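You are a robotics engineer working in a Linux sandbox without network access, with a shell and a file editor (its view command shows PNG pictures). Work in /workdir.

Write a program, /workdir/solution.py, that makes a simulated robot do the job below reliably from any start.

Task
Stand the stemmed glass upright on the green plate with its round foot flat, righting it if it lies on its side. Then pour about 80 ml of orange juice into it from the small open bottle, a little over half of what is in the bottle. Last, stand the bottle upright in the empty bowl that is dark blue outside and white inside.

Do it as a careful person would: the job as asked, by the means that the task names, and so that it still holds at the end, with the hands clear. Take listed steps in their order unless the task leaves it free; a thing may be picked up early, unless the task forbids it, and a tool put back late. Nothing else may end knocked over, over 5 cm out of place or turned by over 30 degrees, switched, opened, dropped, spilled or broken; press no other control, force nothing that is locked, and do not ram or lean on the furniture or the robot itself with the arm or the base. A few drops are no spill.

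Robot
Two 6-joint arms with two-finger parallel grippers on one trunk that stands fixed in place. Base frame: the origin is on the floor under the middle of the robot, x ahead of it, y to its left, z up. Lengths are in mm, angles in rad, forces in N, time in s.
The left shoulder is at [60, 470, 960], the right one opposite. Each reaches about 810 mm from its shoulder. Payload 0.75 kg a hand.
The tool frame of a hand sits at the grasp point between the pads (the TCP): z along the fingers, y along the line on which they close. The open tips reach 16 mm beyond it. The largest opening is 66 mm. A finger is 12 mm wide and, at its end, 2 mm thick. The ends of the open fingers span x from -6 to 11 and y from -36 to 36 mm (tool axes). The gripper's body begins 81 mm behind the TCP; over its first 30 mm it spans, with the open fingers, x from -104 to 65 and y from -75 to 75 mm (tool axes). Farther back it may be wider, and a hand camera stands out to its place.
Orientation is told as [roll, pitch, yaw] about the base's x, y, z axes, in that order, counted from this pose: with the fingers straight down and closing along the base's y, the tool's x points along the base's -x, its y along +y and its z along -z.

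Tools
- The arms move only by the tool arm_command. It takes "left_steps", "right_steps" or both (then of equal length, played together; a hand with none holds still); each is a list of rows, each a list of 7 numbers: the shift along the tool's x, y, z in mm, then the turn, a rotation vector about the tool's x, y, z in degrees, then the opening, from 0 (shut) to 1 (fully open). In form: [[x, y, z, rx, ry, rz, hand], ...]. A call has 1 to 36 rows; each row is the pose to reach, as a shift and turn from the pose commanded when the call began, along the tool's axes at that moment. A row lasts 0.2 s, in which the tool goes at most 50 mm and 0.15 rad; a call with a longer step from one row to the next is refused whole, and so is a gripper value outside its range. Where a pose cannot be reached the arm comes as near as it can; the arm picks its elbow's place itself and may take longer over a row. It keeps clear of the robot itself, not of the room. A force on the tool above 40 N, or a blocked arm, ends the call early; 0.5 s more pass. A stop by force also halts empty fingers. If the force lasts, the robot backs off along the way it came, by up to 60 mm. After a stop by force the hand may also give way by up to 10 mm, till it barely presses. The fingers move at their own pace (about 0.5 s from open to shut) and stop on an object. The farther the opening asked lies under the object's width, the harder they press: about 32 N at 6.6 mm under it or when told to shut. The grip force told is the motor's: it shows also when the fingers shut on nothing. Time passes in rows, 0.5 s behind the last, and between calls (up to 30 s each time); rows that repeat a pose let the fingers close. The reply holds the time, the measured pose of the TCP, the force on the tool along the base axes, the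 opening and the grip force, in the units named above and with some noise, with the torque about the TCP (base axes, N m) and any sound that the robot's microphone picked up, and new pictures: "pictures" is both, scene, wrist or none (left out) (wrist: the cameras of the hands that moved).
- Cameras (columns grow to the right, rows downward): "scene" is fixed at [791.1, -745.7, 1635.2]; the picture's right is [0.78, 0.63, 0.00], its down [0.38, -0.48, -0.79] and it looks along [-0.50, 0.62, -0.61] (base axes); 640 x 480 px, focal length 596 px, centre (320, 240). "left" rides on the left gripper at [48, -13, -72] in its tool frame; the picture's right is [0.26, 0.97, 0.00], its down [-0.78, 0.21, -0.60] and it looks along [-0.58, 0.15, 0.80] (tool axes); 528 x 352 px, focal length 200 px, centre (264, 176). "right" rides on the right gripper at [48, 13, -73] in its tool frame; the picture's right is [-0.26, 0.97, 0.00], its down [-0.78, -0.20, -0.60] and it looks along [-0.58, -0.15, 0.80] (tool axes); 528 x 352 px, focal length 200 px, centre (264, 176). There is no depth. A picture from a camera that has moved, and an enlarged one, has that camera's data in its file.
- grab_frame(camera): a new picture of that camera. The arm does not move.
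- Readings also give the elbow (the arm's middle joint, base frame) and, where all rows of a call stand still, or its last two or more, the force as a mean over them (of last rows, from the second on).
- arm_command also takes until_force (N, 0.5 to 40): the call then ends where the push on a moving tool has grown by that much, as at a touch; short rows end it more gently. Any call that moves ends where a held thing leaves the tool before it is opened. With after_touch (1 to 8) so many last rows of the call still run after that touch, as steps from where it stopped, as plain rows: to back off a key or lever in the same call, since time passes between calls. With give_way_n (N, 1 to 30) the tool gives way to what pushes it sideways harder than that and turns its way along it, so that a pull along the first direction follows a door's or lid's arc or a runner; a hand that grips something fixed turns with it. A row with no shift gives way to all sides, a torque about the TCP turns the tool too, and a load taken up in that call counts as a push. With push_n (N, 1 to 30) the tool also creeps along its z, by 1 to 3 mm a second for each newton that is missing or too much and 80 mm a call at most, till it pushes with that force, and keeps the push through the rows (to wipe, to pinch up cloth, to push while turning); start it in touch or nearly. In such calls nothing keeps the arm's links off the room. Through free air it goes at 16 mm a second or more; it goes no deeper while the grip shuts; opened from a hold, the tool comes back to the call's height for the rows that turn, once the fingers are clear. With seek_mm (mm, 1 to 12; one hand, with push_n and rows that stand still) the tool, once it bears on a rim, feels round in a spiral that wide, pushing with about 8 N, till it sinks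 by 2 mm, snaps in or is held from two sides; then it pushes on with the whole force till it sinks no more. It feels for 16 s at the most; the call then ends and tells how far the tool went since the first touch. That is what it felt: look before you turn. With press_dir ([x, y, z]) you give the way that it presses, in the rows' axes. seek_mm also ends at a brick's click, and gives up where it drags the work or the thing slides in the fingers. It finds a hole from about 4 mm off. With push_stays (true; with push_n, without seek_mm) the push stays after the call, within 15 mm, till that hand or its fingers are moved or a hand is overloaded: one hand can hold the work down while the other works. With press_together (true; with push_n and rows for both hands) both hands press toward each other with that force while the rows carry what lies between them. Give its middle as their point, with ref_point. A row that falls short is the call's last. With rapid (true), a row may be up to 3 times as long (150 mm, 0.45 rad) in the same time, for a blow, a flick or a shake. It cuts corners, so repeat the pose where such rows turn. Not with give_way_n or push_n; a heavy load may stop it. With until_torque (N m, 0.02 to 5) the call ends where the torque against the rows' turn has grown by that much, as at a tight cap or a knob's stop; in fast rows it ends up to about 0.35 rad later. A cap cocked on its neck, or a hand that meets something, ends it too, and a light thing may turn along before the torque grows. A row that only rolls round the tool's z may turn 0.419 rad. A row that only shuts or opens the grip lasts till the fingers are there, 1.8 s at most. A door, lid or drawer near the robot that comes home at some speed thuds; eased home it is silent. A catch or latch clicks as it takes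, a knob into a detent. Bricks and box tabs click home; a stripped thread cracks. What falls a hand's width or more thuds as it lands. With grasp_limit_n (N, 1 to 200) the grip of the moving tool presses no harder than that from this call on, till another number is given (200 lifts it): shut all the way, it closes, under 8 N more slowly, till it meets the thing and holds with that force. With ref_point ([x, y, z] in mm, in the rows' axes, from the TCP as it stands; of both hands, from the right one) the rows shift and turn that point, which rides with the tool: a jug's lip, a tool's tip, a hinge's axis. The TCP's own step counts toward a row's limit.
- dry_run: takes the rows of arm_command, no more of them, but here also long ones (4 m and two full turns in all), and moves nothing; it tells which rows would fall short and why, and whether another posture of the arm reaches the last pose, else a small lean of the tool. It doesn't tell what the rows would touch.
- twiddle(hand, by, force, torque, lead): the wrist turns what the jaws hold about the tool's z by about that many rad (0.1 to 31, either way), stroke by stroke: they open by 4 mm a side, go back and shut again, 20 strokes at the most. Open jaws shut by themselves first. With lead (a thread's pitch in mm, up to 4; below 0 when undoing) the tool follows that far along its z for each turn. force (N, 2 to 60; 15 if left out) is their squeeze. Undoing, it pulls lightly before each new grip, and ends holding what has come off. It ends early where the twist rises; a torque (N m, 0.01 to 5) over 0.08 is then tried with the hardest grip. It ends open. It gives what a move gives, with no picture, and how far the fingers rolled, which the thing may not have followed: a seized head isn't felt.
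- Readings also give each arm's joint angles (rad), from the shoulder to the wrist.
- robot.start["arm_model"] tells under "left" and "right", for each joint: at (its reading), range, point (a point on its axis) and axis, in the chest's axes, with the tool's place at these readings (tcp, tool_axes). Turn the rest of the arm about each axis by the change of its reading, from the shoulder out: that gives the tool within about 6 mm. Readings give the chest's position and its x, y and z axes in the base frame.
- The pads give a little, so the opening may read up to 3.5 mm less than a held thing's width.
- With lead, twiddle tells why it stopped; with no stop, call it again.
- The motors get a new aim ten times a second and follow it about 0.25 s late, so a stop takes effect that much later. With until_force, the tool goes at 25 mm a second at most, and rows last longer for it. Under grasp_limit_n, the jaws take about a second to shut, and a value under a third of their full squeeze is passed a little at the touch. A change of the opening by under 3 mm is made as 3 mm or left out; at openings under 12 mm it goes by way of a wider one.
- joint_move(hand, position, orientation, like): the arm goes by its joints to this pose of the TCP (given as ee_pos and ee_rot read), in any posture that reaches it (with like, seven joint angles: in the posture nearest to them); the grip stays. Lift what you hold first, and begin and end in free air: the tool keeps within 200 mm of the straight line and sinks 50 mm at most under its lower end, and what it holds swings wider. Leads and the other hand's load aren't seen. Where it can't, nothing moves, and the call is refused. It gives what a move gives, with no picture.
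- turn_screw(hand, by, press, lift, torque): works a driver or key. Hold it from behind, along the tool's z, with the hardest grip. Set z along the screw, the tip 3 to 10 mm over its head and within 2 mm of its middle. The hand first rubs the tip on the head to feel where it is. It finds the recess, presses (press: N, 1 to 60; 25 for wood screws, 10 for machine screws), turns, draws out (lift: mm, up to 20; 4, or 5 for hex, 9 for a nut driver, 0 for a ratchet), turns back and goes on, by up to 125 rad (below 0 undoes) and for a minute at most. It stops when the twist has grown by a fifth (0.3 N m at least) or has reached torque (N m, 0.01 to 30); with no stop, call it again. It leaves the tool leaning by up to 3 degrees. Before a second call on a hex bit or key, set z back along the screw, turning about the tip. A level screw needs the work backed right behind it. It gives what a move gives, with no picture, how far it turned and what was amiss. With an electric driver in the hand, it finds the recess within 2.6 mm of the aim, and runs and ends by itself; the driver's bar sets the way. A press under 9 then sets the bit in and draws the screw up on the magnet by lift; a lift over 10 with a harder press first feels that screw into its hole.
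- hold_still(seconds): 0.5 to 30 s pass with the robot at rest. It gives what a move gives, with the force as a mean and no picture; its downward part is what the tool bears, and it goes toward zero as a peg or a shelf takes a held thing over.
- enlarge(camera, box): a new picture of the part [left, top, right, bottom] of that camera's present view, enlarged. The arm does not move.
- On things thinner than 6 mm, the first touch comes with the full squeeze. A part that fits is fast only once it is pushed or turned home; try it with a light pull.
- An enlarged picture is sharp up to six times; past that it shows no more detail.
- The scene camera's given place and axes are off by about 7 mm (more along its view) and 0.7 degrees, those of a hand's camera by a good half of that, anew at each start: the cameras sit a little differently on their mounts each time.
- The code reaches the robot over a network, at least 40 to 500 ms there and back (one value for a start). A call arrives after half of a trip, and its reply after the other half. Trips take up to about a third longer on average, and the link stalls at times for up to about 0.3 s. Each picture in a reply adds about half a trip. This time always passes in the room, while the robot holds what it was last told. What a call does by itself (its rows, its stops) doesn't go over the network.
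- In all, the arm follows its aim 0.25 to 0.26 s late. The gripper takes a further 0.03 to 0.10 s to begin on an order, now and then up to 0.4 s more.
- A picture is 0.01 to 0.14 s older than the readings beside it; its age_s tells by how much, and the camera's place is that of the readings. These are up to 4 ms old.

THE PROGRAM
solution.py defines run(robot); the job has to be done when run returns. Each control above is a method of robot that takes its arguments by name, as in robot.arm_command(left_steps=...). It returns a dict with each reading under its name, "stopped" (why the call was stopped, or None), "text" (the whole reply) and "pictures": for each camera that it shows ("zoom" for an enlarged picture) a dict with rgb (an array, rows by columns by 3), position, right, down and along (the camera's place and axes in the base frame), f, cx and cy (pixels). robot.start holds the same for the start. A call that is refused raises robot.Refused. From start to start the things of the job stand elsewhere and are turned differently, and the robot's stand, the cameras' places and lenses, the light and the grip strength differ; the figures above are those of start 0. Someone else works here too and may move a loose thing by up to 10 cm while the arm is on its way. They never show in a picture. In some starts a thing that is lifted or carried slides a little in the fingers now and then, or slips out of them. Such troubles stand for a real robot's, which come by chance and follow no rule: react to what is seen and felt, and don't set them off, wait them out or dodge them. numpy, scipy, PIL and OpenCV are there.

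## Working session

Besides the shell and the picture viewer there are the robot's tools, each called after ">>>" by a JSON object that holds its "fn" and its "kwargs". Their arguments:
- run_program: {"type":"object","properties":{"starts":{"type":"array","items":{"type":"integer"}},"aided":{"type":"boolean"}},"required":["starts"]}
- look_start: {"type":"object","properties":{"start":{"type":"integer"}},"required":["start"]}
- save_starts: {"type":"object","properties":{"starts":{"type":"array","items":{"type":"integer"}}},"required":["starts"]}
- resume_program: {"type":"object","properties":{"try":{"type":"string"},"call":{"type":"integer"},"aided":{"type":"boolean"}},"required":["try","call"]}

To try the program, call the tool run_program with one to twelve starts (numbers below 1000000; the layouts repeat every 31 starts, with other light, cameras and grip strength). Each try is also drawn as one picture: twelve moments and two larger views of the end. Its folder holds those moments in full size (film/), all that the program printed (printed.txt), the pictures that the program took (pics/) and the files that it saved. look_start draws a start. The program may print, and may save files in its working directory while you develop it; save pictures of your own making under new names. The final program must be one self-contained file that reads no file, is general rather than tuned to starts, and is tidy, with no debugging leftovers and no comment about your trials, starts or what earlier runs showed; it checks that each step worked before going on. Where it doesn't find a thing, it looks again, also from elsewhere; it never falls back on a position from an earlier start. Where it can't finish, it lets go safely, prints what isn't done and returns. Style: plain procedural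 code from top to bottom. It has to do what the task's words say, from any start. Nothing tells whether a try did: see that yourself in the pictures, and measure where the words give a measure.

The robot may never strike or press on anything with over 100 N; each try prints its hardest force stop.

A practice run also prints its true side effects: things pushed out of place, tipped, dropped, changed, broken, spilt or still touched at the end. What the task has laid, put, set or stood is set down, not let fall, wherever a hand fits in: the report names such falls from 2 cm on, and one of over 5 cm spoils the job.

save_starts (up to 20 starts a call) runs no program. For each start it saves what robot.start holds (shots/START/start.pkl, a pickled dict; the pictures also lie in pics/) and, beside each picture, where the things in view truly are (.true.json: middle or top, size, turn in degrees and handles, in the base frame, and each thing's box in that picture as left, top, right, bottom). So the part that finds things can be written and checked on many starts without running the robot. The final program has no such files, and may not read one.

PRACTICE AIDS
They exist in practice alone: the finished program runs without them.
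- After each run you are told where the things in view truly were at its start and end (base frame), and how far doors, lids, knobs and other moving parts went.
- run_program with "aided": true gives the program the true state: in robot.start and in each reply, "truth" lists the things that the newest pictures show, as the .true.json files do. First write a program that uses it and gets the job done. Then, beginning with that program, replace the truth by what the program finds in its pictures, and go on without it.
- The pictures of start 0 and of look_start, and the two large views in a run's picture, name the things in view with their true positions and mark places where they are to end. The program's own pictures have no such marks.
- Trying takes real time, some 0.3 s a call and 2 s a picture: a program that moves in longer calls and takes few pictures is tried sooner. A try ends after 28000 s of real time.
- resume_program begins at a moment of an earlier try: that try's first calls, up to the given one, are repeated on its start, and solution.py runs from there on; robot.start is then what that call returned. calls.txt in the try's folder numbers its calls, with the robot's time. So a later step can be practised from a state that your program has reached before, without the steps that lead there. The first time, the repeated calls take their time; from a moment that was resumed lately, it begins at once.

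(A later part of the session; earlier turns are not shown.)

```bash
cd /workdir && cat src/d_task.py
```

```text
# ---------------------------------------------------------------- looking

def look_at(rig, camera, thing, pose, margin):
    return look(rig, camera, pose[0] + pose[1][:, 2] * thing.height / 2, 0.58 * thing.height + margin)


def likely_levels(rig, spread):
    """The juice levels that a search begins with."""
    if spread[6] < 6:
        return [rig.level]
    levels = (rig.level if rig.full else USUAL_LEVEL) + np.arange(-spread[6], spread[6] + 1, 6)
    return levels[(levels > 10) & (levels < BOTTLE_SHOULDER)]


def see_thing(rig, camera, thing, poses, within, slack=0, spread=None):
    """The pose of the glass or the bottle, which is within some mm of one of some poses and some degrees of its lean.

    The wider the search, the better the match has to be. Where the spread leaves the juice's level
    free, that is noted too.
    """
    picture, spread = look_at(rig, camera, thing, poses[0], within), spread or thing.spread
    grain = max(within / 12, 2.0)
    offsets = offsets_within(within, grain, np.arange(-within, within + 1, grain))
    middle, sight = UP * thing.height / 2, sight_axes(picture, poses[0][0])
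    leans = np.radians(np.unique(offsets_within(slack, 6) * (np.array(spread[3:6]) > FIXED), axis=0)) @ sight.T
    guesses = [(compose(pose, (middle - axes @ middle, axes)), level) for pose in poses
               for axes in turn(leans @ pose[1]) for level in likely_levels(rig, spread)]
    pose, level, match = thing.search(picture, guesses, offsets, grain, spread)
    if match < thing.match + within / 1500:
        raise Trouble(f"the {thing.name} is not where it was")
    rig.level = level
    return pose


def on_counter(position):
    return np.array([position[0], position[1], COUNTER])


def see_dish(rig, hand, dish):
    """Notes and gives the place of the plate or the bowl. As it stands level, it puts the hand's camera right."""
    place = rig.place[dish.name]
    for within in (50, 170):
        pose = find_dish(look(rig, hand, place + UP * dish.rim[1], dish.rim[0] + within), dish, place, within, 5)
        if pose is not None:
            level = (on_counter(pose[0]), swing(pose[1][:, 2], UP) @ pose[1])
            rig.trim[hand] = compose(compose(level, inverse(pose)), rig.trim[hand])
            rig.place[dish.name] = level[0]
            return level[0]
    raise Trouble(f"the {dish.name} is not where it was")


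def watch(rig, hand, place, height=245, azimuth=None):
    """Puts a hand where its camera has a clear view of a place on the counter and of what is over it.

    It looks the way that the arm points or, as nearly as it reaches, toward a given azimuth.
    After a trouble it looks from elsewhere: from higher up, or from farther round to its own side.
    """
    higher, farther_round = ((0, 0), (45, 0), (0, 20), (70, 12))[rig.troubles % 4]
    own = bearing(hand, place)
    wanted = own - farther_round * np.sign(SHOULDERS[hand][1]) if azimuth is None else azimuth
    views = [(a, distance) for a in np.linspace(wanted, own, 10) for distance in range(220, 560, 20)]
    views.sort(key=lambda view: abs(view[0] - wanted) + view[1] / 10)
    ways = ([(place - heading(a) * distance + UP * (height + higher), hand_axes(a, 30 + (5500 + 45 * higher) / distance))]
            for a, distance in views)
    travel(rig, hand, first_in_reach(hand, ways)[0])


def survey(rig, find, name):
    """Seeks a thing all over the counter: by the scene camera, then by the hands' cameras."""
    found = find("scene", look(rig, "scene", *WORKSPACE))
    for hand, y in (("left", 100), ("right", -200), ("left", 350), ("right", -450)):
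        if found is None and hand != rig.holder:
            watch(rig, hand, np.array([500, y, COUNTER]))
            found = find(hand, look(rig, hand, *WORKSPACE))
            rest(rig, hand)
    if found is None:
        raise Trouble(f"the {name} was not found")
    return found


def seek_dish(rig, dish):
    """Notes and gives the place of the plate or the bowl, roughly."""
    def find(camera, picture):
        return find_dish(picture, dish, *WORKSPACE, 2 if camera == "scene" else 5)
    rig.place[dish.name] = on_counter(survey(rig, find, dish.name)[0])
    return rig.place[dish.name]


def bottle_standing(rig, camera, place, within):
    """The pose of the bottle if it stands on the counter or in a dish within some mm of a place, else None.

    The scene camera also tells how full it is; a hand's camera looks down on it too steeply for that.
    """
    spread = (20, 20, 15, 3, FIXED, 8, FIXED if rig.full else 12) if camera == "scene" else (20, 20, 15, 3, 3, 8, FIXED)
    guesses = [((on_counter(place), yawed(a)), level) for a in range(0, 90, 15) for level in likely_levels(rig, spread)]
    picture = look_at(rig, camera, BOTTLE, guesses[0][0], within)
    bottle, level, match = search_bottle(picture, guesses, offsets_within(within, 4, range(-24, 25, 8)), 4, spread)
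    if match < BOTTLE.match + 0.07:
        return None
    rig.level = level
    return bottle


def seek_bottle(rig):
    """The pose of the standing bottle, roughly."""
    def find(camera, picture):
        colour, offsets = orangeness(picture), offsets_within(WORKSPACE[1], 6)
        guess = ((WORKSPACE[0], np.eye(3)), rig.level)
        for (place, _), _ in likeliest([guess], offsets, 15, lambda p, l: juice_contrast(picture, colour, p, l, offsets, 6), 4):
            bottle = bottle_standing(rig, camera, place, 30)
            if bottle is not None:
                return bottle
    return survey(rig, find, "bottle")


# ---------------------------------------------------------------- holding

def gripping(pose, height, dip):
    """The pose of a hand that grips a thing on its axis, with the fingers toward the thing's x axis."""
    return compose(pose, (UP * height, hand_axes(0, dip)))


def take(rig, hand, thing, pose, grasp_on, stops):
    """Leads the open fingers round a thing by sight, shuts them, and gives its pose in the hand.

    grasp_on gives the grasp for a pose of the thing. The hand looks from two distances before the
    grasp, and goes on from the second only when it stands truly in line. It comes to each look from
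    behind, as it does to the grasp.
    """
    grasp = grasp_on(pose)
    for looks, (distance, within) in enumerate([(stops[0], 36), (stops[1], 20)] + [(stops[1], 14)] * 3):
        stop = drawn_back(grasp, distance)
        if looks < 2:
            glide(rig, hand, stop, 130)
        else:
            run_up(rig, hand, aim_for(rig, hand, stop), -25 * stop[1][:, 2])
        settle(rig, hand, stop, rounds=3 if looks else 1)
        pose = see_thing(rig, hand, thing, [pose], within)
        position, axes = grasp_on(pose)
        grasp = position, (axes if looks == 0 or np.linalg.norm(turn_of(axes.T @ grasp[1])) > 0.1 else grasp[1])
        miss = compose(inverse(hand_pose(rig.reading, hand)), drawn_back(grasp, stops[1]))[0]
        if abs(miss[1]) < 4 and np.linalg.norm(miss) < 9:
            break
    else:
        raise Trouble(f"the fingers did not get in line with the {thing.name}")
    settle(rig, hand, grasp, 60)
    held = compose(inverse(hand_pose(rig.reading, hand)), pose)
    set_grip(rig, hand, 0.0)
    if abs(grip_width(rig, hand) - thing.width) > 4.5:
        raise Trouble(f"the fingers did not close on the {thing.name} as they should")
    return between_pads(held)


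def between_pads(held):
    """A thing's pose in the hand as the shut fingers leave it: in their middle and square to their pads."""
    dip, grip = dip_of(held[1][:, 2]), grip_height(held)
    axes = hand_axes(0, dip).T
    return (held[0] + held[1][:, 2] * grip) * [1, 0, 1] - axes[:, 2] * grip, axes


def held_pose(rig):
    return compose(hand_pose(rig.reading, rig.holder), rig.held)


def pivoted(rig, angles):
    """The poses that the held thing would have if it had pivoted between the pads by some degrees."""
    position, axes = hand_pose(rig.reading, rig.holder)
    return [compose((position, axes @ turn([0, np.radians(a), 0])), rig.held) for a in angles]


def grip_height(held):
    """How far up a thing the fingers hold it."""
    return -held[0] @ held[1][:, 2]


def lift(rig, hand, thing, held, height):
    """Lifts what has just been grasped, and notes where it was taken from.

    If it snags, or slides and still hangs in the fingers, it is set down again at once.
    """
    rig.holder, rig.thing, rig.held = hand, thing, held
    rig.taken_from, hanging = held_pose(rig), hand_pose(rig.reading, hand)[0][2] + LONGEST_SLIDE
    try:
        glide(rig, hand, raised(rig.aim[hand], height), 110)
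    except Trouble:
        if grip_width(rig, hand) > EMPTY_GRIP:
            glide(rig, hand, raised(rig.aim[hand], min(hanging - rig.aim[hand][0][2], 0)), 60)
            touch_down(rig, hand, hanging)
            rig.holder = None
        raise


def withdraw(rig, hand):
    """Opens a hand without letting it sink, draws it back along its fingers and takes it clear of the counter."""
    if hand == rig.holder:
        rig.holder = None
    rig.opening[hand] = 1.0
    pressing = hand_pose(rig.reading, hand)[0][2] - rig.aim[hand][0][2]
    follow(rig, hand, [raised(rig.aim[hand], max(pressing + 16, 8))] * 5)
    glide_in_reach(rig, hand, [raised(drawn_back(rig.aim[hand], distance), 0.15 * distance) for distance in (120, 90, 60)], 90)
    rest(rig, hand)


def steer(rig, dish, offset, axis, stages, spread=None):
    """Steers the held thing by the other hand's camera, which watches it and a dish.

    The thing's base is to come to an offset from the dish's middle and its axis along the given
    one. The stages are heights over that goal, each with the error that may be left there; the hand
    comes to them from above. Gives the hand's pose at the goal, and the thing's pose from the hand
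    as that camera tells it.
    """
    hand, watcher = rig.holder, OTHER[rig.holder]
    held, stage = rig.held, 0
    for attempt in range(10):
        expected = rig.place[dish.name]
        place = see_dish(rig, watcher, dish)
        if level_distance(place, expected) > (60 if attempt == 0 else 12):
            raise Trouble(f"the {dish.name} has been moved")
        now = hand_pose(rig.reading, hand)
        thing = see_thing(rig, watcher, rig.thing, [compose(now, (held[0], rig.held[1]))], 24 if attempt else 60, 9, spread)
        held = compose(inverse(now), thing)
        righting = swing(thing[1][:, 2], axis)
        goal = in_arm_plane(hand, (place + offset + righting @ (now[0] - thing[0]), righting @ now[1]))
        height, error = stages[stage]
        miss = thing[0] - place - offset - UP * height
        if np.hypot(*miss[:2]) < error and abs(miss[2]) < error + 3 and angle(thing[1][:, 2], axis) < 4.5:
            stage += 1
        if stage == len(stages):
            return goal, held
        stop = raised(goal, stages[stage][0])
        if stop[0][2] > now[0][2] - 15:
            run_up(rig, hand, in_arm_plane(hand, aim_for(rig, hand, stop)), 25 * UP)
        settle(rig, hand, stop, plane=True, rounds=4)
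    raise Trouble(f"the {rig.thing.name} did not come to its place by the {dish.name}")


def stand_in(rig, dish, lean=0.0):
    """Stands the held thing in the middle of a dish.

    If it has to come down leaning away from the hand, by lean rad, it is then rocked back onto its foot.
    """
    hand, ahead = rig.holder, heading(bearing(rig.holder, rig.place[dish.name]))
    edge = GLASS_RINGS[0][0] * np.sin(lean)
    stages = ((dish.rim[1] + 10, 9), (0.47 * dish.rim[1], 5))
    axis = UP * np.cos(lean) + ahead * np.sin(lean)
    goal, _ = steer(rig, dish, UP * (dish.floor + edge), axis, stages)
    settle(rig, hand, raised(goal, 9), 50, plane=True, rounds=2)
    touch_down(rig, hand, goal[0][2])
    if edge > 2:
        glide(rig, hand, (rig.aim[hand][0] - ahead * grip_height(rig.held) * np.sin(lean) - UP * edge, rig.aim[hand][1]), 20)
    withdraw(rig, hand)


# ---------------------------------------------------------------- the glass

def glass_approaches(glass):
    """The ways to take the glass, best first: the grasp on the stem, the pose of the first look, the lifted pose."""
    axis = glass[1][:, 2]
    stem = glass[0] + axis * GLASS_GRIP
    if angle(axis, UP) < 30:
        grasps = [facing("right", stem, GLASS_DIP)]
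    else:
        axes = hand_axes(azimuth_of(axis), angle(axis, UP) + GLASS_DIP)
        grasps = [(stem, turn(axis * np.radians(lean)) @ axes) for lean in (0, 12, -12, 24, -24, 36, -36)]
    return [[pose, drawn_back(pose, back), raised(pose, 150)] for back in (140, 100) for pose in grasps]


def seek_glass(rig):
    """The pose of the glass, roughly. It is faint, so it is sought patch by patch, beginning beside the plate."""
    turns = [np.eye(3)] + [yawed(a) @ turn([0, np.radians(81), 0]) for a in range(0, 360, 10)]
    offsets = offsets_within(130, 4, (-14, 0, 14))
    for camera in ("scene", "right") if rig.troubles % 3 < 2 else ("right", "scene"):
        best, most = None, 2 * GLASS.match
        for patch in sorted(offsets_within(350, 170), key=np.linalg.norm):
            middle = rig.place["plate"] + patch + [0, -150, 52]
            if camera == "right":
                view = drawn_back((middle - [0, 60, 0], hand_axes(90, 92)), 190)
                if not in_reach("right", [view]):
                    continue
                travel(rig, "right", view)
            guesses = [((middle - axes[:, 2] * GLASS_HEIGHT / 2 + UP * 28 * axes[2, 2] ** 2, axes), 0) for axes in turns]
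            glass, _, match = search_glass(look(rig, camera, middle, 190), guesses, offsets, 4, (20, 20, 20, 5, 5, 5, 1))
            if match > most and any(in_reach("right", way) for way in glass_approaches(glass)):
                best, most = glass, match
            if most > 3 * GLASS.match:
                break
        if best is not None:
            return best
    raise Trouble("the glass was not found within reach")


def pick_glass(rig):
    """Takes the glass by its stem with the right hand and lifts it. If it lies, no juice counts as poured."""
    def grasp_on(pose):
        return first_in_reach("right", glass_approaches(pose))[0]

    glass = seek_glass(rig)
    travel(rig, "right", first_in_reach("right", glass_approaches(glass))[1])
    glass = see_thing(rig, "right", GLASS, [glass], 60, 9)
    if angle(glass[1][:, 2], UP) > 30:
        rig.full = min(rig.full, rig.level)
    lift(rig, "right", GLASS, take(rig, "right", GLASS, glass, grasp_on, (70, 25)), 140)


def glass_on_plate(rig):
    """Whether the left camera sees the glass standing flat on the plate's floor."""
    plate = see_dish(rig, "left", PLATE)
    try:
        glass = see_thing(rig, "left", GLASS, [(plate + UP * PLATE.floor, np.eye(3))], 16)
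    except Trouble:
        return False
    return level_distance(glass[0], plate) < 17 and angle(glass[1][:, 2], UP) < 4


def stand_glass(rig):
    """Takes the glass by its stem, rights it and stands it in the middle of the plate.

    A glass that has pivoted far in the fingers is laid down again: the hand makes up for half of
    that, the counter for the rest.
    """
    seek_dish(rig, PLATE)
    if rig.holder is None or rig.thing is BOTTLE:
        if rig.thing is not None:
            watch(rig, "left", rig.place["plate"])
            stands = glass_on_plate(rig)
            rest(rig, "left")
            if stands:
                return
        if rig.holder is not None:
            put_back(rig)
        pick_glass(rig)
    watch(rig, "left", rig.place["plate"])
    over = see_dish(rig, "left", PLATE) + UP * (PLATE.floor + GLASS_GRIP + 85)
    if dip_of(rig.aim["right"][1][:, 2]) > 60:
        glide(rig, "right", facing("right", over + UP * 30, 70))
    travel(rig, "right", facing("right", over, GLASS_DIP))
    glass = see_thing(rig, "left", GLASS, pivoted(rig, range(-24, 85, 12)), 60, 6)
    dip = dip_of(glass[1][:, 2] @ hand_pose(rig.reading, "right")[1])
    if LEAST_DIP - dip > MOST_LEAN:
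        rig.held = inverse(gripping(UNMOVED, grip_height(rig.held), (dip + GLASS_DIP) / 2))
        put_back(rig)
        raise Trouble("the glass has pivoted too far in the fingers")
    rig.held = inverse(gripping(UNMOVED, grip_height(rig.held), dip))
    settle(rig, "right", facing("right", over - UP * 25, max(dip, LEAST_DIP)), plane=True, rounds=1)
    stand_in(rig, PLATE, np.radians(max(LEAST_DIP - dip, 0)))
    if not glass_on_plate(rig):
        raise Trouble("the glass does not stand flat on the plate")
    rest(rig, "left")


# ---------------------------------------------------------------- the bottle

def squared(bottle, azimuth):
    """The same pose of the square bottle, with its x axis as near to an azimuth as can be."""
    return bottle[0], bottle[1] @ yawed(90 * round((azimuth - azimuth_of(bottle[1][:, 0])) / 90))


def carrying_dip(place):
    """The steepest dip with which the left hand can lift the bottle out of the bowl at a place."""
    over = on_counter(place) + UP * (BOWL.rim[1] + CARRY_GRIP + 60)
    dips = [dip for dip in np.arange(CARRY_DIP, 30, -3) if in_reach("left", [facing("left", over, dip)])]
    if not dips:
        raise Trouble("a place lies beyond the left arm's reach")
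    return dips[0]


def take_bottle(rig, hand, bottle, height, dip):
    return take(rig, hand, BOTTLE, bottle, lambda pose: gripping(pose, height, dip), (85, 46))


def pick_bottle(rig):
    """Takes the standing bottle with the left hand, high up by two faces, and lifts it."""
    bottle = seek_bottle(rig)
    bottle, dip = squared(bottle, bearing("left", bottle[0])), carrying_dip(bottle[0])
    travel(rig, "left", drawn_back(gripping((on_counter(bottle[0]), bottle[1]), CARRY_GRIP - 25, dip), 160))
    found = bottle_standing(rig, "left", bottle[0], 70)
    if found is None:
        raise Trouble("the bottle is not where it was")
    lift(rig, "left", BOTTLE, take_bottle(rig, "left", squared(found, azimuth_of(bottle[1][:, 0])), CARRY_GRIP, dip), 160)


def mouth_of(bottle):
    return bottle[0] + bottle[1][:, 2] * BOTTLE_HEIGHT


def note_slide(rig):
    """Notes, by the right hand's camera, how the bottle has slid or pivoted between its pads. Gives whether it has."""
    picture = look_at(rig, "right", BOTTLE, held_pose(rig), 20)
    hand = hand_pose(rig.reading, "right")
    guesses = [(pose, rig.level) for pose in pivoted(rig, range(-24, 25, 6))]
    bottle, _, match = search_bottle(picture, guesses, offsets_within(18, 2)[:, [0, 2, 1]] @ hand[1].T, 2, BETWEEN_PADS)
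    held = between_pads(compose(inverse(hand), bottle))
    if match < 0.7 or np.linalg.norm(mouth_of(held) - mouth_of(rig.held)) < 8:
        return False
    rig.held = held
    return True


def pass_bottle(rig, dip):
    """Passes the bottle to the other hand. The hands face each other; the left takes it high and the right low."""
    giver, taker = rig.holder, OTHER[rig.holder]
    bottle = HANDOVER, yawed(HANDOVER_AZIMUTHS[giver])
    travel(rig, giver, compose(bottle, inverse(rig.held)))
    if giver == "right" and note_slide(rig):
        glide(rig, giver, compose(bottle, inverse(rig.held)), 80)
    height = POUR_GRIP if taker == "right" else np.clip(grip_height(rig.held) + 42, CARRY_GRIP, BOTTLE_SHOULDER - 6)
    bottle = squared(held_pose(rig), HANDOVER_AZIMUTHS[taker])
    travel(rig, taker, drawn_back(gripping(bottle, height, dip), 130))
    bottle = see_thing(rig, taker, BOTTLE, [bottle], 72, 6)
    rig.holder, rig.held = taker, take_bottle(rig, taker, bottle, height, dip)
    withdraw(rig, giver)


def put_back(rig):
    """Sets down what a hand holds where it was taken from."""
    rest(rig, OTHER[rig.holder])
    if rig.holder == "right" and rig.thing is BOTTLE:
        pass_bottle(rig, carrying_dip(rig.taken_from[0]))
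    down = compose(rig.taken_from, inverse(rig.held))
    travel(rig, rig.holder, raised(down, 150))
    settle(rig, rig.holder, raised(down, 36), rounds=1)
    touch_down(rig, rig.holder, down[0][2])
    withdraw(rig, rig.holder)


# ---------------------------------------------------------------- pouring

def measure_juice(rig, held):
    """Notes the level in the bottle in the right hand, by the left camera. Takes and gives its pose from the hand."""
    now = hand_pose(rig.reading, "right")
    return compose(inverse(now), see_thing(rig, "left", JUICE, [compose(now, held)], 24))


def poured(rig):
    return max(rig.full - rig.level, 0) * ML_PER_MM


def pouring_pose(rig):
    """The bottle's pose, from the plate's middle, from which a roll of the level hand tips it over the glass."""
    plate, mouth = rig.place["plate"], mouth_of(rig.held)
    aside = POUR_SHORT - mouth[0]
    azimuth = bearing("right", plate) + np.degrees(np.arcsin(aside / level_distance(plate, SHOULDERS["right"])))
    position = yawed(azimuth) @ [min(-mouth[2], POUR_AHEAD), aside, PLATE.floor + GLASS_HEIGHT + POUR_ABOVE]
    return compose((position, hand_axes(azimuth, POUR_DIP)), rig.held)


def tilt_for(rig, millilitres):
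    """The bottle's tilt at which some more of its juice runs out."""
    return np.interp(rig.level - millilitres / ML_PER_MM, *SPILLING)


def roll(rig):
    """How far the right hand is read to be rolled over, in degrees."""
    axes = hand_pose(rig.reading, "right")[1]
    return np.degrees(np.arctan2(axes[2, 1], -axes[2, 0]))


def tip(rig, tilt):
    """Rolls the bottle over to a tilt, slowly at the last, lets it run out, and rights it again. Gives the roll reached."""
    upright, height = rig.aim["right"], hand_pose(rig.reading, "right")[0][2]
    for goal, speed in ((min(tilt - 5, tilt_for(rig, 0) - 12), 160), (tilt - 1.5, 18), (tilt, 18)):
        glide(rig, "right", (upright[0], rig.aim["right"][1] @ yawed(goal - roll(rig))), speed)
        if hand_pose(rig.reading, "right")[0][2] > height + 12:
            glide(rig, "right", upright)
            raise Trouble("the hand has met the glass")
    rig.reading = rig.robot.hold_still(seconds=3)
    reached = roll(rig)
    glide(rig, "right", upright)
    return reached


def askew(rig):
    """Whether the bottle has pivoted so far in the right hand that its mouth can't be brought over the glass."""
    return abs(mouth_of(rig.held)[2]) > POUR_AHEAD + 22


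def check_glass(rig):
    """Makes sure by the left camera that the glass stands on the plate; if not, the job begins anew."""
    if not glass_on_plate(rig):
        rig.step = 0
        raise Trouble("the glass no longer stands on the plate")


def pour(rig):
    """Pours in small helpings. After each, the level tells how far the bottle's tilt lags behind the hand's roll.

    The left camera looks at it a little way back from the glass and from the front, where no finger hides the juice.
    """
    note_slide(rig)
    offset, axes = pouring_pose(rig)
    azimuth = azimuth_of(axes[:, 0])
    back = -POUR_BACK * heading(azimuth)
    base = rig.place["plate"] + offset
    travel(rig, "right", compose((base + back + UP * 60, axes), inverse(rig.held)))
    watch(rig, "left", on_counter(base + back / 2), 285, azimuth - 140)
    check_glass(rig)
    goal, reached, lags = None, None, []
    for _ in range(18):
        if goal is None:
            offset, axes = pouring_pose(rig)
            goal, held = steer(rig, PLATE, offset + back, axes[:, 2], [(0, 7)], SIDE_ON_AND_LEVEL)
            waiting, plate = rig.aim["right"], rig.place["plate"]
        held = measure_juice(rig, held)
        if note_slide(rig):
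            goal = None
            continue
        check_glass(rig)
        rig.full = rig.full or rig.level
        missing = WANTED_ML - poured(rig)
        if missing < 3:
            rest(rig, "left")
            return glide(rig, "right", raised(rig.aim["right"], 60), 80)
        if missing > rig.level * ML_PER_MM:
            raise Trouble("too little juice is left in the bottle")
        if askew(rig):
            raise Trouble("the bottle has pivoted too far in the fingers")
        if level_distance(rig.place["plate"], plate) > 12:
            raise Trouble("the plate has been moved")
        helping, lag = 0.0, 0.0
        if reached is not None:
            lags.append(reached - tilt_for(rig, 0))
            helping, lag = min(missing, 0.65 * missing + 5), np.mean(lags[1:][-2:] or lags)
        settle(rig, "right", (goal[0] - back, goal[1]), plane=True, rounds=2)
        reached = tip(rig, tilt_for(rig, helping) + lag)
        rig.level -= helping / ML_PER_MM
        glide(rig, "right", waiting, 80)
    raise Trouble("the juice does not run as it should")


def serve_juice(rig):
    """Brings the bottle into the right hand, anew if it sits askew there, and pours."""
    if rig.holder is None:
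        pick_bottle(rig)
    if rig.holder == "right" and askew(rig):
        pass_bottle(rig, CARRY_DIP)
    if rig.holder == "left":
        pass_bottle(rig, POUR_DIP)
    pour(rig)


def bottle_in_bowl(rig):
    """Whether the right camera sees the bottle standing upright on the bowl's floor."""
    bowl = see_dish(rig, "right", BOWL)
    guesses = [((bowl + UP * BOWL.floor, yawed(a)), rig.level) for a in range(0, 90, 15)]
    picture = look_at(rig, "right", BOTTLE, guesses[0][0], 30)
    bottle, _, match = search_bottle(picture, guesses, offsets_within(30, 3), 3, (20, 20, FIXED, 4, FIXED, 8, 3))
    return match > 0.7 * BOTTLE.match and level_distance(bottle[0], bowl) < 20 and angle(bottle[1][:, 2], UP) < 8


def stand_bottle(rig):
    """Stands the bottle in the middle of the bowl with the left hand. Once let go, it is only looked at."""
    bowl = seek_dish(rig, BOWL)
    if rig.holder is None:
        watch(rig, "right", bowl)
    else:
        dip = carrying_dip(bowl)
        if rig.holder == "left" and dip_of(rig.held[1][:, 2]) > dip + 8:
            pass_bottle(rig, POUR_DIP)
        if rig.holder == "right":
            pass_bottle(rig, dip)
        travel(rig, "left", facing("left", bowl + UP * (BOWL.rim[1] + 50 + CARRY_GRIP), dip))
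        watch(rig, "right", bowl)
        stand_in(rig, BOWL)
    if not bottle_in_bowl(rig):
        raise Trouble("the bottle is not seen upright in the bowl")
    rest(rig, "right")


# ---------------------------------------------------------------- the job

def recover(rig):
    """After a trouble: notes a lost thing and takes the hands away, a held thing raised and the bottle upright."""
    rig.reading = rig.robot.hold_still(seconds=1)
    if rig.holder is not None and grip_width(rig, rig.holder) < EMPTY_GRIP:
        rig.holder = None
    for hand in sorted(HANDS, key=lambda hand: hand == rig.holder):
        if np.allclose(rig.aim[hand][0], RESTING[hand][0]):
            continue
        try:
            if hand != rig.holder:
                withdraw(rig, hand)
            else:
                position, axes = rig.aim[hand]
                righting = swing(held_pose(rig)[1][:, 2], UP) if rig.thing is BOTTLE else np.eye(3)
                heights = np.linspace(np.clip(COUNTER + 250 - position[2], 0, 150), 0, 8)
                glide_in_reach(rig, hand, [raised((position, righting @ axes), height) for height in heights], 120)
                rest(rig, hand)
        except Trouble as trouble:
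            print(f"While drawing back, {trouble}.")


def run(robot):
    rig = SimpleNamespace(robot=robot, reading=robot.start, aim={}, opening={}, mount={}, trim={},
                          unrest=0.0, holder=None, thing=None, held=None, taken_from=None,
                          step=0, troubles=0, place={}, level=USUAL_LEVEL, full=0.0)
    for hand in HANDS:
        rig.aim[hand], rig.opening[hand], rig.trim[hand] = hand_pose(robot.start, hand), 1.0, UNMOVED
        rig.mount[hand] = true_mount(robot.start["pictures"][hand], rig.aim[hand])
    steps = ((stand_glass, "standing the glass on the plate"), (serve_juice, "pouring the juice"),
             (stand_bottle, "standing the bottle in the bowl"))
    for _ in range(TRIES):
        try:
            while rig.step < len(steps):
                steps[rig.step][0](rig)
                rig.step, rig.troubles = rig.step + 1, 0
            print(f"Done: the glass stands on the plate with about {poured(rig):.0f} ml in it, the bottle in the bowl.")
            return
        except Trouble as trouble:
            print(f"While {steps[rig.step][1]}: {trouble}.")
            rig.troubles += 1
            recover(rig)
    try:
        if rig.holder is not None:
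            put_back(rig)
    except Trouble as trouble:
        print(f"The {rig.thing.name} could not be put back: {trouble}.")
    print(f"Not done: {', '.join(name for _, name in steps[rig.step:])}. About {poured(rig):.0f} ml are poured.")
```

```bash
cd /workdir && cat src/b_vision.py
```

```text
# ---------------------------------------------------------------- pictures

def axes_of(picture):
    return np.column_stack([picture["right"], picture["down"], picture["along"]])


def camera_of(picture):
    return np.array(picture["position"], float), axes_of(picture)


def seen_from(picture, camera):
    """The same picture with another pose of its camera."""
    return dict(picture, position=camera[0], right=camera[1][:, 0], down=camera[1][:, 1], along=camera[1][:, 2])


def sight_axes(picture, point):
    """The level way along the line of sight to a point, the one across it, and the vertical."""
    return yawed(azimuth_of(point - picture["position"]))


def project(picture, points):
    local = (points - picture["position"]) @ axes_of(picture)
    return local[..., :2] / np.maximum(local[..., 2:], 1.0) * picture["f"] + [picture["cx"] - 0.5, picture["cy"] - 0.5]


def pixels_per_mm(picture, point):
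    return picture["f"] / max((point - picture["position"]) @ picture["along"], 1.0)


def in_picture(picture, pixels, margin=2):
    rows, columns = picture["rgb"].shape[:2]
    return (pixels >= margin).all(-1) & (pixels < [columns - margin, rows - margin]).all(-1)


def sample(image, pixels):
    grid = pixels.reshape(len(pixels), -1, 2).astype(np.float32)
    values = cv2.remap(image, grid, None, cv2.INTER_LINEAR, borderMode=cv2.BORDER_REPLICATE)
    return values.reshape(pixels.shape[:-1] + (-1,))


def log_colours(picture, blur=0.8):
    return np.log(cv2.GaussianBlur(picture["rgb"].astype(np.float32), (0, 0), blur) + 10)


def ramp(values, low, high):
    return np.clip((values - low) / (high - low), 0, 1)


def orangeness(picture):
    """How much each pixel looks like juice. Below the horizon it has to outdo the wooden counter."""
    red, green, blue = cv2.split(log_colours(picture))
    rows, columns = np.indices(red.shape)
    rays = unit(np.dstack([columns - picture["cx"], rows - picture["cy"], np.full(red.shape, picture["f"])]))
    below = ramp(rays @ axes_of(picture)[2], -0.1, -0.3).astype(np.float32)
    hue = ramp(red - green, 0.1 + 0.1 * below, 0.25 + 0.15 * below) * ramp(red - green, 1.25, 1.05)
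    return ramp(red - blue, 0.4, 0.65 + 0.95 * below) * hue * ramp(red, 4.15, 4.45)


def greenness(picture):
    red, green, blue = cv2.split(log_colours(picture))
    return ramp(green - red, -0.12, -0.04) * ramp(2 * green - red - blue, 0.04, 0.14) * ramp(green, 3.7, 4.1)


def whiteness(picture):
    red, green, blue = cv2.split(log_colours(picture))
    return ramp(np.abs(red - blue), 0.6, 0.4) * ramp(2 * green - red - blue, 0.3, 0.2) * ramp(blue, 4.3, 4.8)


# ---------------------------------------------------------------- outlines
# An outline takes the camera's place and the vertical (both in the thing's frame) and the juice
# level. It gives points, their tangents, and how far each point rises with the level.

def ring(radius, height, count):
    a = np.linspace(0, 2 * np.pi, count, endpoint=False)
    out = np.column_stack([np.cos(a), np.sin(a), np.zeros(count)])
    return out * radius + UP * height, np.cross(UP, out), np.zeros(count)


def flanks(eye, low, high, count):
    """The two lines along which a round wall is seen from the side; low and high: radius, height."""
    aside = np.degrees(np.arccos(min(low[0] / max(np.hypot(*eye[:2]), 1e-6), 1.0)))
    points = [heading(azimuth_of(eye) + sign * aside) * radius + UP * z
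              for sign in (-1, 1) for radius, z in np.linspace(low, high, count)]
    return np.array(points), np.tile(UP, (2 * count, 1)), np.zeros(2 * count)


def joined(*parts):
    return tuple(np.concatenate(field) for field in zip(*parts))


def glass_parts(eye):
    foot, base, rim = GLASS_RINGS
    return ring(*foot, 48), flanks(eye, *STEM, 14), ring(*base, 60), joined(ring(*rim, 60), flanks(eye, *GLASS_WALL, 6))


def glass_outline(eye, up, level):
    return joined(*glass_parts(eye))


def juice_section(count):
    a = np.linspace(0, 2 * np.pi, count, endpoint=False)
    ray = np.column_stack([np.cos(a), np.sin(a), np.zeros(count)])
    points = JUICE_HALF_WIDTH * ray / (np.abs(ray) ** JUICE_POWER).sum(1, keepdims=True) ** (1 / JUICE_POWER)
    return points, unit(np.sign(ray) * np.abs(ray) ** (JUICE_POWER - 1))


def bottle_section():
    a, b = BOTTLE_HALF_WIDTH, BOTTLE_HALF_WIDTH - BOTTLE_CHAMFER
    side = np.array([(a, y, 0) for y in np.linspace(-b, b, 12)] + [((a + b) / 2, (a + b) / 2, 0)])
    out = np.array([(1, 0, 0)] * 12 + [unit((1, 1, 0))])
    quarters = [yawed(k * 90).T for k in range(4)]
    return np.vstack([side @ q for q in quarters]), np.vstack([out @ q for q in quarters])


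def column(eye, section, normals, bevel, tops, rises):
    """What shows of an upright column: its flanks, its top edge, and both edges of the bevel at its base.

    bevel: how far the floor is set in, its height, and the height at which the wall begins.
    """
    inset, low, high = bevel
    floor, knee, top = section - inset * normals + UP * low, section + UP * high, section + np.outer(tops, UP)
    wall_shows = ((eye - section) * normals).sum(1) > 0
    bevel_shows = ((eye - knee) * (normals * (high - low) - UP * inset)).sum(1) > 0
    from_below = low - eye[2] > 0.05 * np.hypot(*eye[:2])
    edges = ((floor, bevel_shows | (from_below & ~wall_shows), 0.0), (knee, wall_shows, 0.0),
             (top, wall_shows | (eye[2] > tops.mean() + 15), rises))
    parts = [(edge[shows], unit(np.roll(edge, -1, 0) - np.roll(edge, 1, 0))[shows], np.full(shows.sum(), rise))
             for edge, shows, rise in edges]
    aside = np.cross(section - eye, eye)[:, 2] / np.linalg.norm((section - eye)[:, :2], axis=1)
    for i in (aside.argmin(), aside.argmax()):
        parts.append((np.linspace(knee[i], top[i], 20)[2:-2], np.tile(UP, (16, 1)), np.zeros(16)))
    return joined(*parts)


def bottle_outline(eye, up, level):
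    """The bottle, about upright, with its juice. From low down its body hides its neck."""
    (wall, wall_normals), (juice, juice_normals) = bottle_section(), juice_section(88)
    neck = [ring(*BOTTLE_NECK, 30), ring(*BOTTLE_MOUTH, 30)] if eye[2] > BOTTLE_HEIGHT / 2 else []
    return joined(column(eye, wall, wall_normals, (0, 2, 2), np.full(len(wall), BOTTLE_SHOULDER), 0.0),
                  column(eye, juice, juice_normals, JUICE_BEVEL, level - juice @ up / up[2], 1.0), *neck)


def fingers_outline(eye, up, level):
    """The ends of the open fingers as their hand's camera sees them, in the tool's frame."""
    parts = []
    for corners in (FINGER_END, FINGER_END * [1, -1, 1]):
        for a, b, count in zip(corners, corners[1:], (16, 8, 16)):
            parts.append((np.linspace(a, b, count + 2)[1:-1], np.tile(unit(b - a), (count, 1)), np.zeros(count)))
    return joined(*parts)


def traced(picture, outline, pose, level):
    """An outline as a picture would show it: points (base frame), pixels, normals, rise."""
    position, axes = pose
    points, tangents, rise = outline((picture["position"] - position) @ axes, axes[2], level)
    points = position + points @ axes.T
    pixels = project(picture, points)
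    along = project(picture, points + 0.1 * tangents @ axes.T) - pixels
    normals = unit(along[:, ::-1] * [-1, 1] + 1e-9)
    seen = in_picture(picture, pixels)
    return points[seen], pixels[seen], normals[seen], rise[seen], len(seen)


def edge_profiles(image, pixels, normals, reach):
    """The image's values and the strength of edges along an outline, at whole pixels to both sides of it."""
    across = np.arange(-reach - 3, reach + 4)[None, :, None, None] * normals[:, None, None]
    along = np.arange(-3, 4, 1.5)[None, None, :, None] * (normals[:, ::-1] * [-1, 1])[:, None, None]
    values = sample(image, pixels[:, None, None] + across + along).mean(2)
    energy = (np.diff(values, axis=1) ** 2).mean(2)
    weights = (0.07, 0.17, 0.26, 0.26, 0.17, 0.07)
    return values[:, 3:-3], np.sqrt(sum(w * energy[:, k:k + 2 * reach + 1] for k, w in enumerate(weights)))


def fit_outline(picture, image, outline, pose, spread, reach, level=0.0, faint=0.02):
    """Moves a thing till its outline lies on the image's edges.

    Gives pose, level and the share of the outline that has an edge under it.
    """
    position, axes = pose
    sight = sight_axes(picture, position)
    ways = block_diag(sight, sight, 1)
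    weight = ways / (np.array(spread, float) * [1, 1, 1, *np.radians([1, 1, 1]), 1]) ** 2 @ ways.T
    pivot = outline(UP * 1e3 + 500, UP, level)[0].mean(0) * UP
    strayed = np.zeros(7)
    scale = pixels_per_mm(picture, position + axes @ pivot)
    for width in np.geomspace(max(reach * scale, 2.5), 1.5, 14):
        points, pixels, normals, rise, _ = traced(picture, outline, (position, axes), level)
        if len(points) < 12:
            return (position, axes), level, 0.0
        span = int(2 * width) + 1
        offsets = np.arange(-span, span + 1)
        strength = edge_profiles(image, pixels, normals, span)[1]
        peaks = (strength[:, 1:-1] >= strength[:, :-2]) & (strength[:, 1:-1] > strength[:, 2:])
        merit = np.pad(peaks, ((0, 0), (1, 1))) * strength ** 2 / (strength ** 2 + faint ** 2)
        best = np.clip((merit * np.exp(-0.5 * (offsets / width) ** 2)).argmax(1), 1, 2 * span - 1)
        index = np.arange(len(points))
        before, peak, after = (strength[index, best + k] for k in (-1, 0, 1))
        miss = offsets[best] + np.clip(0.5 * (before - after) / np.minimum(before - 2 * peak + after, -1e-9), -1, 1)
        centre = position + axes @ pivot
        slope = np.column_stack([((project(picture, points + 0.01 * e) - pixels) * normals).sum(1) * 100 for e in np.eye(3)])
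        jacobian = np.column_stack([slope, np.cross(points - centre, slope), slope @ axes[:, 2] * rise])
        step = np.zeros(7)
        for softness in (1.0, 0.5, 0.35):
            trust = merit[index, best] / (1 + ((miss - jacobian @ step) / (softness * width + 0.3)) ** 2)
            trust /= (0.5 * width + 0.5) ** 2
            step = np.linalg.solve(jacobian.T * trust @ jacobian + weight, jacobian.T * trust @ miss - weight @ strayed)
        strayed += step
        axes = turn(step[3:6]) @ axes
        position = centre + step[:3] - axes @ pivot
        level += step[6]
    count = traced(picture, outline, (position, axes), level)[4]
    return (position, axes), level, (merit[index, best] * np.exp(-0.5 * (miss / 1.2) ** 2)).sum() / count


# ---------------------------------------------------------------- finding things

def true_mount(picture, tool):
    """A hand camera's pose on its tool, put right by where it shows the ends of the open fingers."""
    mount = compose(inverse(tool), camera_of(picture))
    red = log_colours(picture)[..., 0]
    darkness = ramp(red - np.percentile(red, 20), 0.7, 0.4).astype(np.float32)
    spread = (4, 4, 4, 0.1, 0.1, 0.1, 1)
    fingers, _, match = fit_outline(seen_from(picture, mount), darkness, fingers_outline, UNMOVED, spread, 8, faint=0.08)
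    return compose(inverse(fingers), mount) if match > 0.55 else mount


def edge_directions(picture, blur):
    """Per pixel, the direction across the edges near it, as a vector at the doubled angle.

    What a pixel shares with its wider surroundings, such as the grain of wood, is taken out.
    """
    image = log_colours(picture)
    image -= cv2.GaussianBlur(image, (0, 0), 3)
    gx, gy = (cv2.Sobel(image, cv2.CV_32F, a, 1 - a, scale=1 / 8) for a in (1, 0))
    xx, yy, xy = (cv2.GaussianBlur(v.mean(2), (0, 0), 1.2) for v in (gx * gx, gy * gy, gx * gy))
    field = np.dstack([xx - yy, 2 * xy]) / (xx + yy + 3 * np.median(xx + yy))[..., None]
    return cv2.GaussianBlur(field, (0, 0), blur) - cv2.GaussianBlur(field, (0, 0), 4 * blur)


def offsets_within(radius, step, lifts=(0,)):
    steps = np.arange(-(radius // step), radius // step + 1) * step
    return np.array([(x, y, z) for x in steps for y in steps for z in lifts if np.hypot(x, y) <= radius])


def sample_shifted(picture, image, points, offsets):
    """An image's values at points (base frame), for each of many offsets of them."""
    camera = axes_of(picture)
    local = ((points - picture["position"]) @ camera).astype(np.float32) + (offsets @ camera).astype(np.float32)[:, None]
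    pixels = local[..., :2] / np.maximum(local[..., 2:], 1) * np.float32(picture["f"])
    pixels += np.float32([picture["cx"] - 0.5, picture["cy"] - 0.5])
    return np.concatenate([cv2.remap(image, pixels[i:i + 30000], None, cv2.INTER_LINEAR) for i in range(0, len(pixels), 30000)])


def likeliest(guesses, offsets, grain, score, count):
    """Of all guesses (pose, level) at all offsets, those that score best and differ from each other."""
    found = []
    for pose, level in guesses:
        scores = score(pose, level)
        for _ in range(max(2, count // len(guesses))):
            best = scores.argmax()
            found.append((scores[best], (pose[0] + offsets[best], pose[1]), level))
            scores[np.linalg.norm(offsets - offsets[best], axis=1) < 3 * grain] = -np.inf
    return [f[1:] for f in sorted(found, key=lambda f: -f[0])[:count]]


def edge_agreement(picture, field, outline, pose, level, offsets):
    """How well the picture's edges run along an outline, at each offset."""
    points, tangents, _ = outline((picture["position"] - pose[0]) @ pose[1], pose[1][2], level)
    points, tangents = pose[0] + points[::2] @ pose[1].T, tangents[::2] @ pose[1].T
    along = project(picture, points + 0.1 * tangents) - project(picture, points)
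    doubled = 2 * np.arctan2(along[:, 0], -along[:, 1])
    values = sample_shifted(picture, field, points, offsets)
    return (values[..., 0] @ np.cos(doubled) + values[..., 1] @ np.sin(doubled)) / len(points)


def glass_match(picture, image, pose):
    """How clearly the glass shows at a pose, by its three weakest parts.

    Its edges stand out from what lies beside them, and it looks much the same on both their sides.
    """
    matches = []
    for part in glass_parts((picture["position"] - pose[0]) @ pose[1]):
        _, pixels, normals, _, count = traced(picture, lambda *_: part, pose, 0)
        if len(pixels) == 0:
            matches.append(0.0)
            continue
        values, strength = edge_profiles(image, pixels, normals, 14)
        beside = (strength[:, :10] + strength[:, -10:]).mean(1) / 2 + 0.005
        step = np.sqrt(((values[:, 7:11] - values[:, -11:-7]).mean(1) ** 2).mean(1))
        standing_out = np.clip(np.log(strength[:, 13:16].max(1) / beside + 1e-6) / 0.8, -0.25, 1)
        matches.append((standing_out * ramp(step, 0.4, 0.2)).sum() / count)
    return np.mean(sorted(matches)[:3])


def search_glass(picture, guesses, offsets, grain, spread):
    """Pose, level and match of the glass's best fit, among guesses laid at all offsets."""
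    field = edge_directions(picture, max(grain / 2 * pixels_per_mm(picture, guesses[0][0][0]), 0.8))
    starts = likeliest(guesses, offsets, grain, lambda p, l: edge_agreement(picture, field, glass_outline, p, l, offsets), 16)
    image = log_colours(picture)
    fits = [fit_outline(picture, image, glass_outline, pose, spread, grain, level)[:2] for pose, level in starts]
    return max(((pose, level, glass_match(picture, image, pose)) for pose, level in fits), key=lambda fit: fit[2])


def juice_contrast(picture, colour, pose, level, offsets, margin):
    """How much more orange it is within the juice's silhouette than around it, at each offset."""
    section = juice_section(40)[0]
    body = pose[0] + np.vstack([section + UP * JUICE_BEVEL[1], section + UP * level]) @ pose[1].T
    hull = body[cv2.convexHull(project(picture, body).astype(np.float32), returnPoints=False)[:, 0]]
    hull = np.vstack([hull, hull[:1]])
    way = np.concatenate([[0], np.cumsum(np.linalg.norm(np.diff(project(picture, hull), axis=0), axis=1))])
    edge = np.column_stack([np.interp(np.linspace(0, way[-1], 48, endpoint=False), way, c) for c in hull.T])
    outward = unit(np.cross(np.roll(edge, -1, 0) - np.roll(edge, 1, 0), edge - picture["position"]))
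    outward *= np.sign(((edge - edge.mean(0)) * outward).sum())
    inside = np.vstack([edge - margin * outward, (edge[::4] + edge.mean(0)) / 2])
    means = [sample_shifted(picture, colour, points, offsets).mean(1) for points in (inside, edge + margin * outward)]
    return means[0] - means[1]


def search_bottle(picture, guesses, offsets, grain, spread):
    """Pose, level and match of the bottle's best fit, among guesses laid at all offsets."""
    blur = max(grain / 2 * pixels_per_mm(picture, guesses[0][0][0]), 0.8)
    image, colour, field = log_colours(picture), orangeness(picture), edge_directions(picture, blur)
    blurred = cv2.GaussianBlur(colour, (0, 0), blur)

    def score(pose, level):
        edges = edge_agreement(picture, field, bottle_outline, pose, level, offsets)
        return juice_contrast(picture, blurred, pose, level, offsets, grain) + 1.5 * edges

    fits = []
    for pose, level in likeliest(guesses, offsets, grain, score, 10):
        pose, level, match = fit_outline(picture, image, bottle_outline, pose, spread, grain, level, 0.03)
        fits.append((pose, level, match + juice_contrast(picture, colour, pose, level, np.zeros((1, 3)), 3)[0] / 2))
    return max(fits, key=lambda fit: fit[2])


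def search_juice(picture, guesses, offsets, grain, spread):
    """Like search_bottle, for a view from a little above: the level is put where the juice's bright surface ends all round."""
    (position, axes), _, match = search_bottle(picture, guesses, offsets, grain, spread)
    section, normals = juice_section(88)
    away = normals @ unit((position - picture["position"]) @ axes * [1, 1, 0])
    rim = position + (section - np.outer(section @ axes[2] / axes[2, 2], UP)) @ axes.T
    yellowness = cv2.GaussianBlur(picture["rgb"] @ np.float32([1, 1, -1]), (0, 0), 0.8)
    levels = np.arange(8, BOTTLE_SHOULDER, 0.2)
    within, beyond = (sum(sample_shifted(picture, yellowness, rim + np.outer(np.sign(away), UP) * side * gap,
                                         np.outer(levels, axes[:, 2])) for gap in (0.7, 1.4, 2.1)) for side in (-1, 1))
    return (position, axes), levels[((within - beyond) @ np.abs(away)).argmax()], match


def dish_contrast(picture, colour, radius, centres):
    """How much more of a colour there is in a level disc than around it, for each of many centres."""
    inside = np.vstack([ring(radius * share, 0, count)[0] for share, count in ((0.25, 6), (0.55, 12), (0.85, 18))])
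    means = [sample_shifted(picture, colour, centres[0] + points, centres - centres[0]).mean(1)
             for points in (inside, ring(radius * 1.25, 0, 24)[0])]
    return means[0] - means[1]


def find_dish(picture, dish, around, within, slack):
    """Pose of the plate or the bowl within some mm of a place, or None. slack: the camera's error in degrees."""
    def outline(*_):
        return ring(*dish.rim, 120)

    (radius, height), colour, image = dish.rim, dish.colour(picture), log_colours(picture)
    standing, spread = (np.array([around[0], around[1], COUNTER]), np.eye(3)), (25, 25, 20, slack, slack, 1, 1)
    wide, near = offsets_within(within, radius / 8), offsets_within(36, 4, range(-24, 25, 8))
    spots = likeliest([(standing, 0)], wide, radius / 3,
                      lambda p, _: dish_contrast(picture, colour, radius, p[0] + UP * height + wide), 4)
    best, most = None, 0.0
    for spot, _ in spots:
        if dish_contrast(picture, colour, radius, spot[0][None] + UP * height)[0] < 0.2:
            continue
        field = edge_directions(picture, max(2 * pixels_per_mm(picture, spot[0]), 0.8))
        starts = likeliest([(spot, 0)], near, 4, lambda p, l: edge_agreement(picture, field, outline, p, l, near), 4)
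        for start, _ in [fit_outline(picture, colour, outline, spot, spread, 18, faint=0.05)[:2]] + starts:
            pose, _, match = fit_outline(picture, image, outline, start, spread, 6, faint=0.05)
            contrast = dish_contrast(picture, colour, radius, pose[0][None] + pose[1][:, 2] * height)[0]
            filled = sample(colour, project(picture, pose[0] + ring(0.94 * radius, height, 60)[0] @ pose[1].T)).mean()
            if contrast > 0.2 and match > 0.45 and contrast * filled * match ** 3 > most:
                best, most = pose, contrast * filled * match ** 3
    return best


# The dishes: their colour inside, radius and height of the rim, height of the floor.
PLATE = SimpleNamespace(name="plate", colour=greenness, rim=(100.0, 19.0), floor=6.0)
BOWL = SimpleNamespace(name="bowl", colour=whiteness, rim=(75.0, 67.0), floor=8.0)

# What is carried: its width in the fingers, its search, the least match that is believed, the spread of its fit.
GLASS = SimpleNamespace(name="glass", height=GLASS_HEIGHT, width=2 * STEM[0][0],
                        search=search_glass, match=0.09, spread=ANY_POSE)
BOTTLE = SimpleNamespace(name="bottle", height=BOTTLE_HEIGHT, width=2 * BOTTLE_HALF_WIDTH,
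                         search=search_bottle, match=0.4, spread=SIDE_ON)
JUICE = SimpleNamespace(name="juice", height=BOTTLE_HEIGHT, search=search_juice, match=0.4, spread=LEVEL_AT_REST)
```

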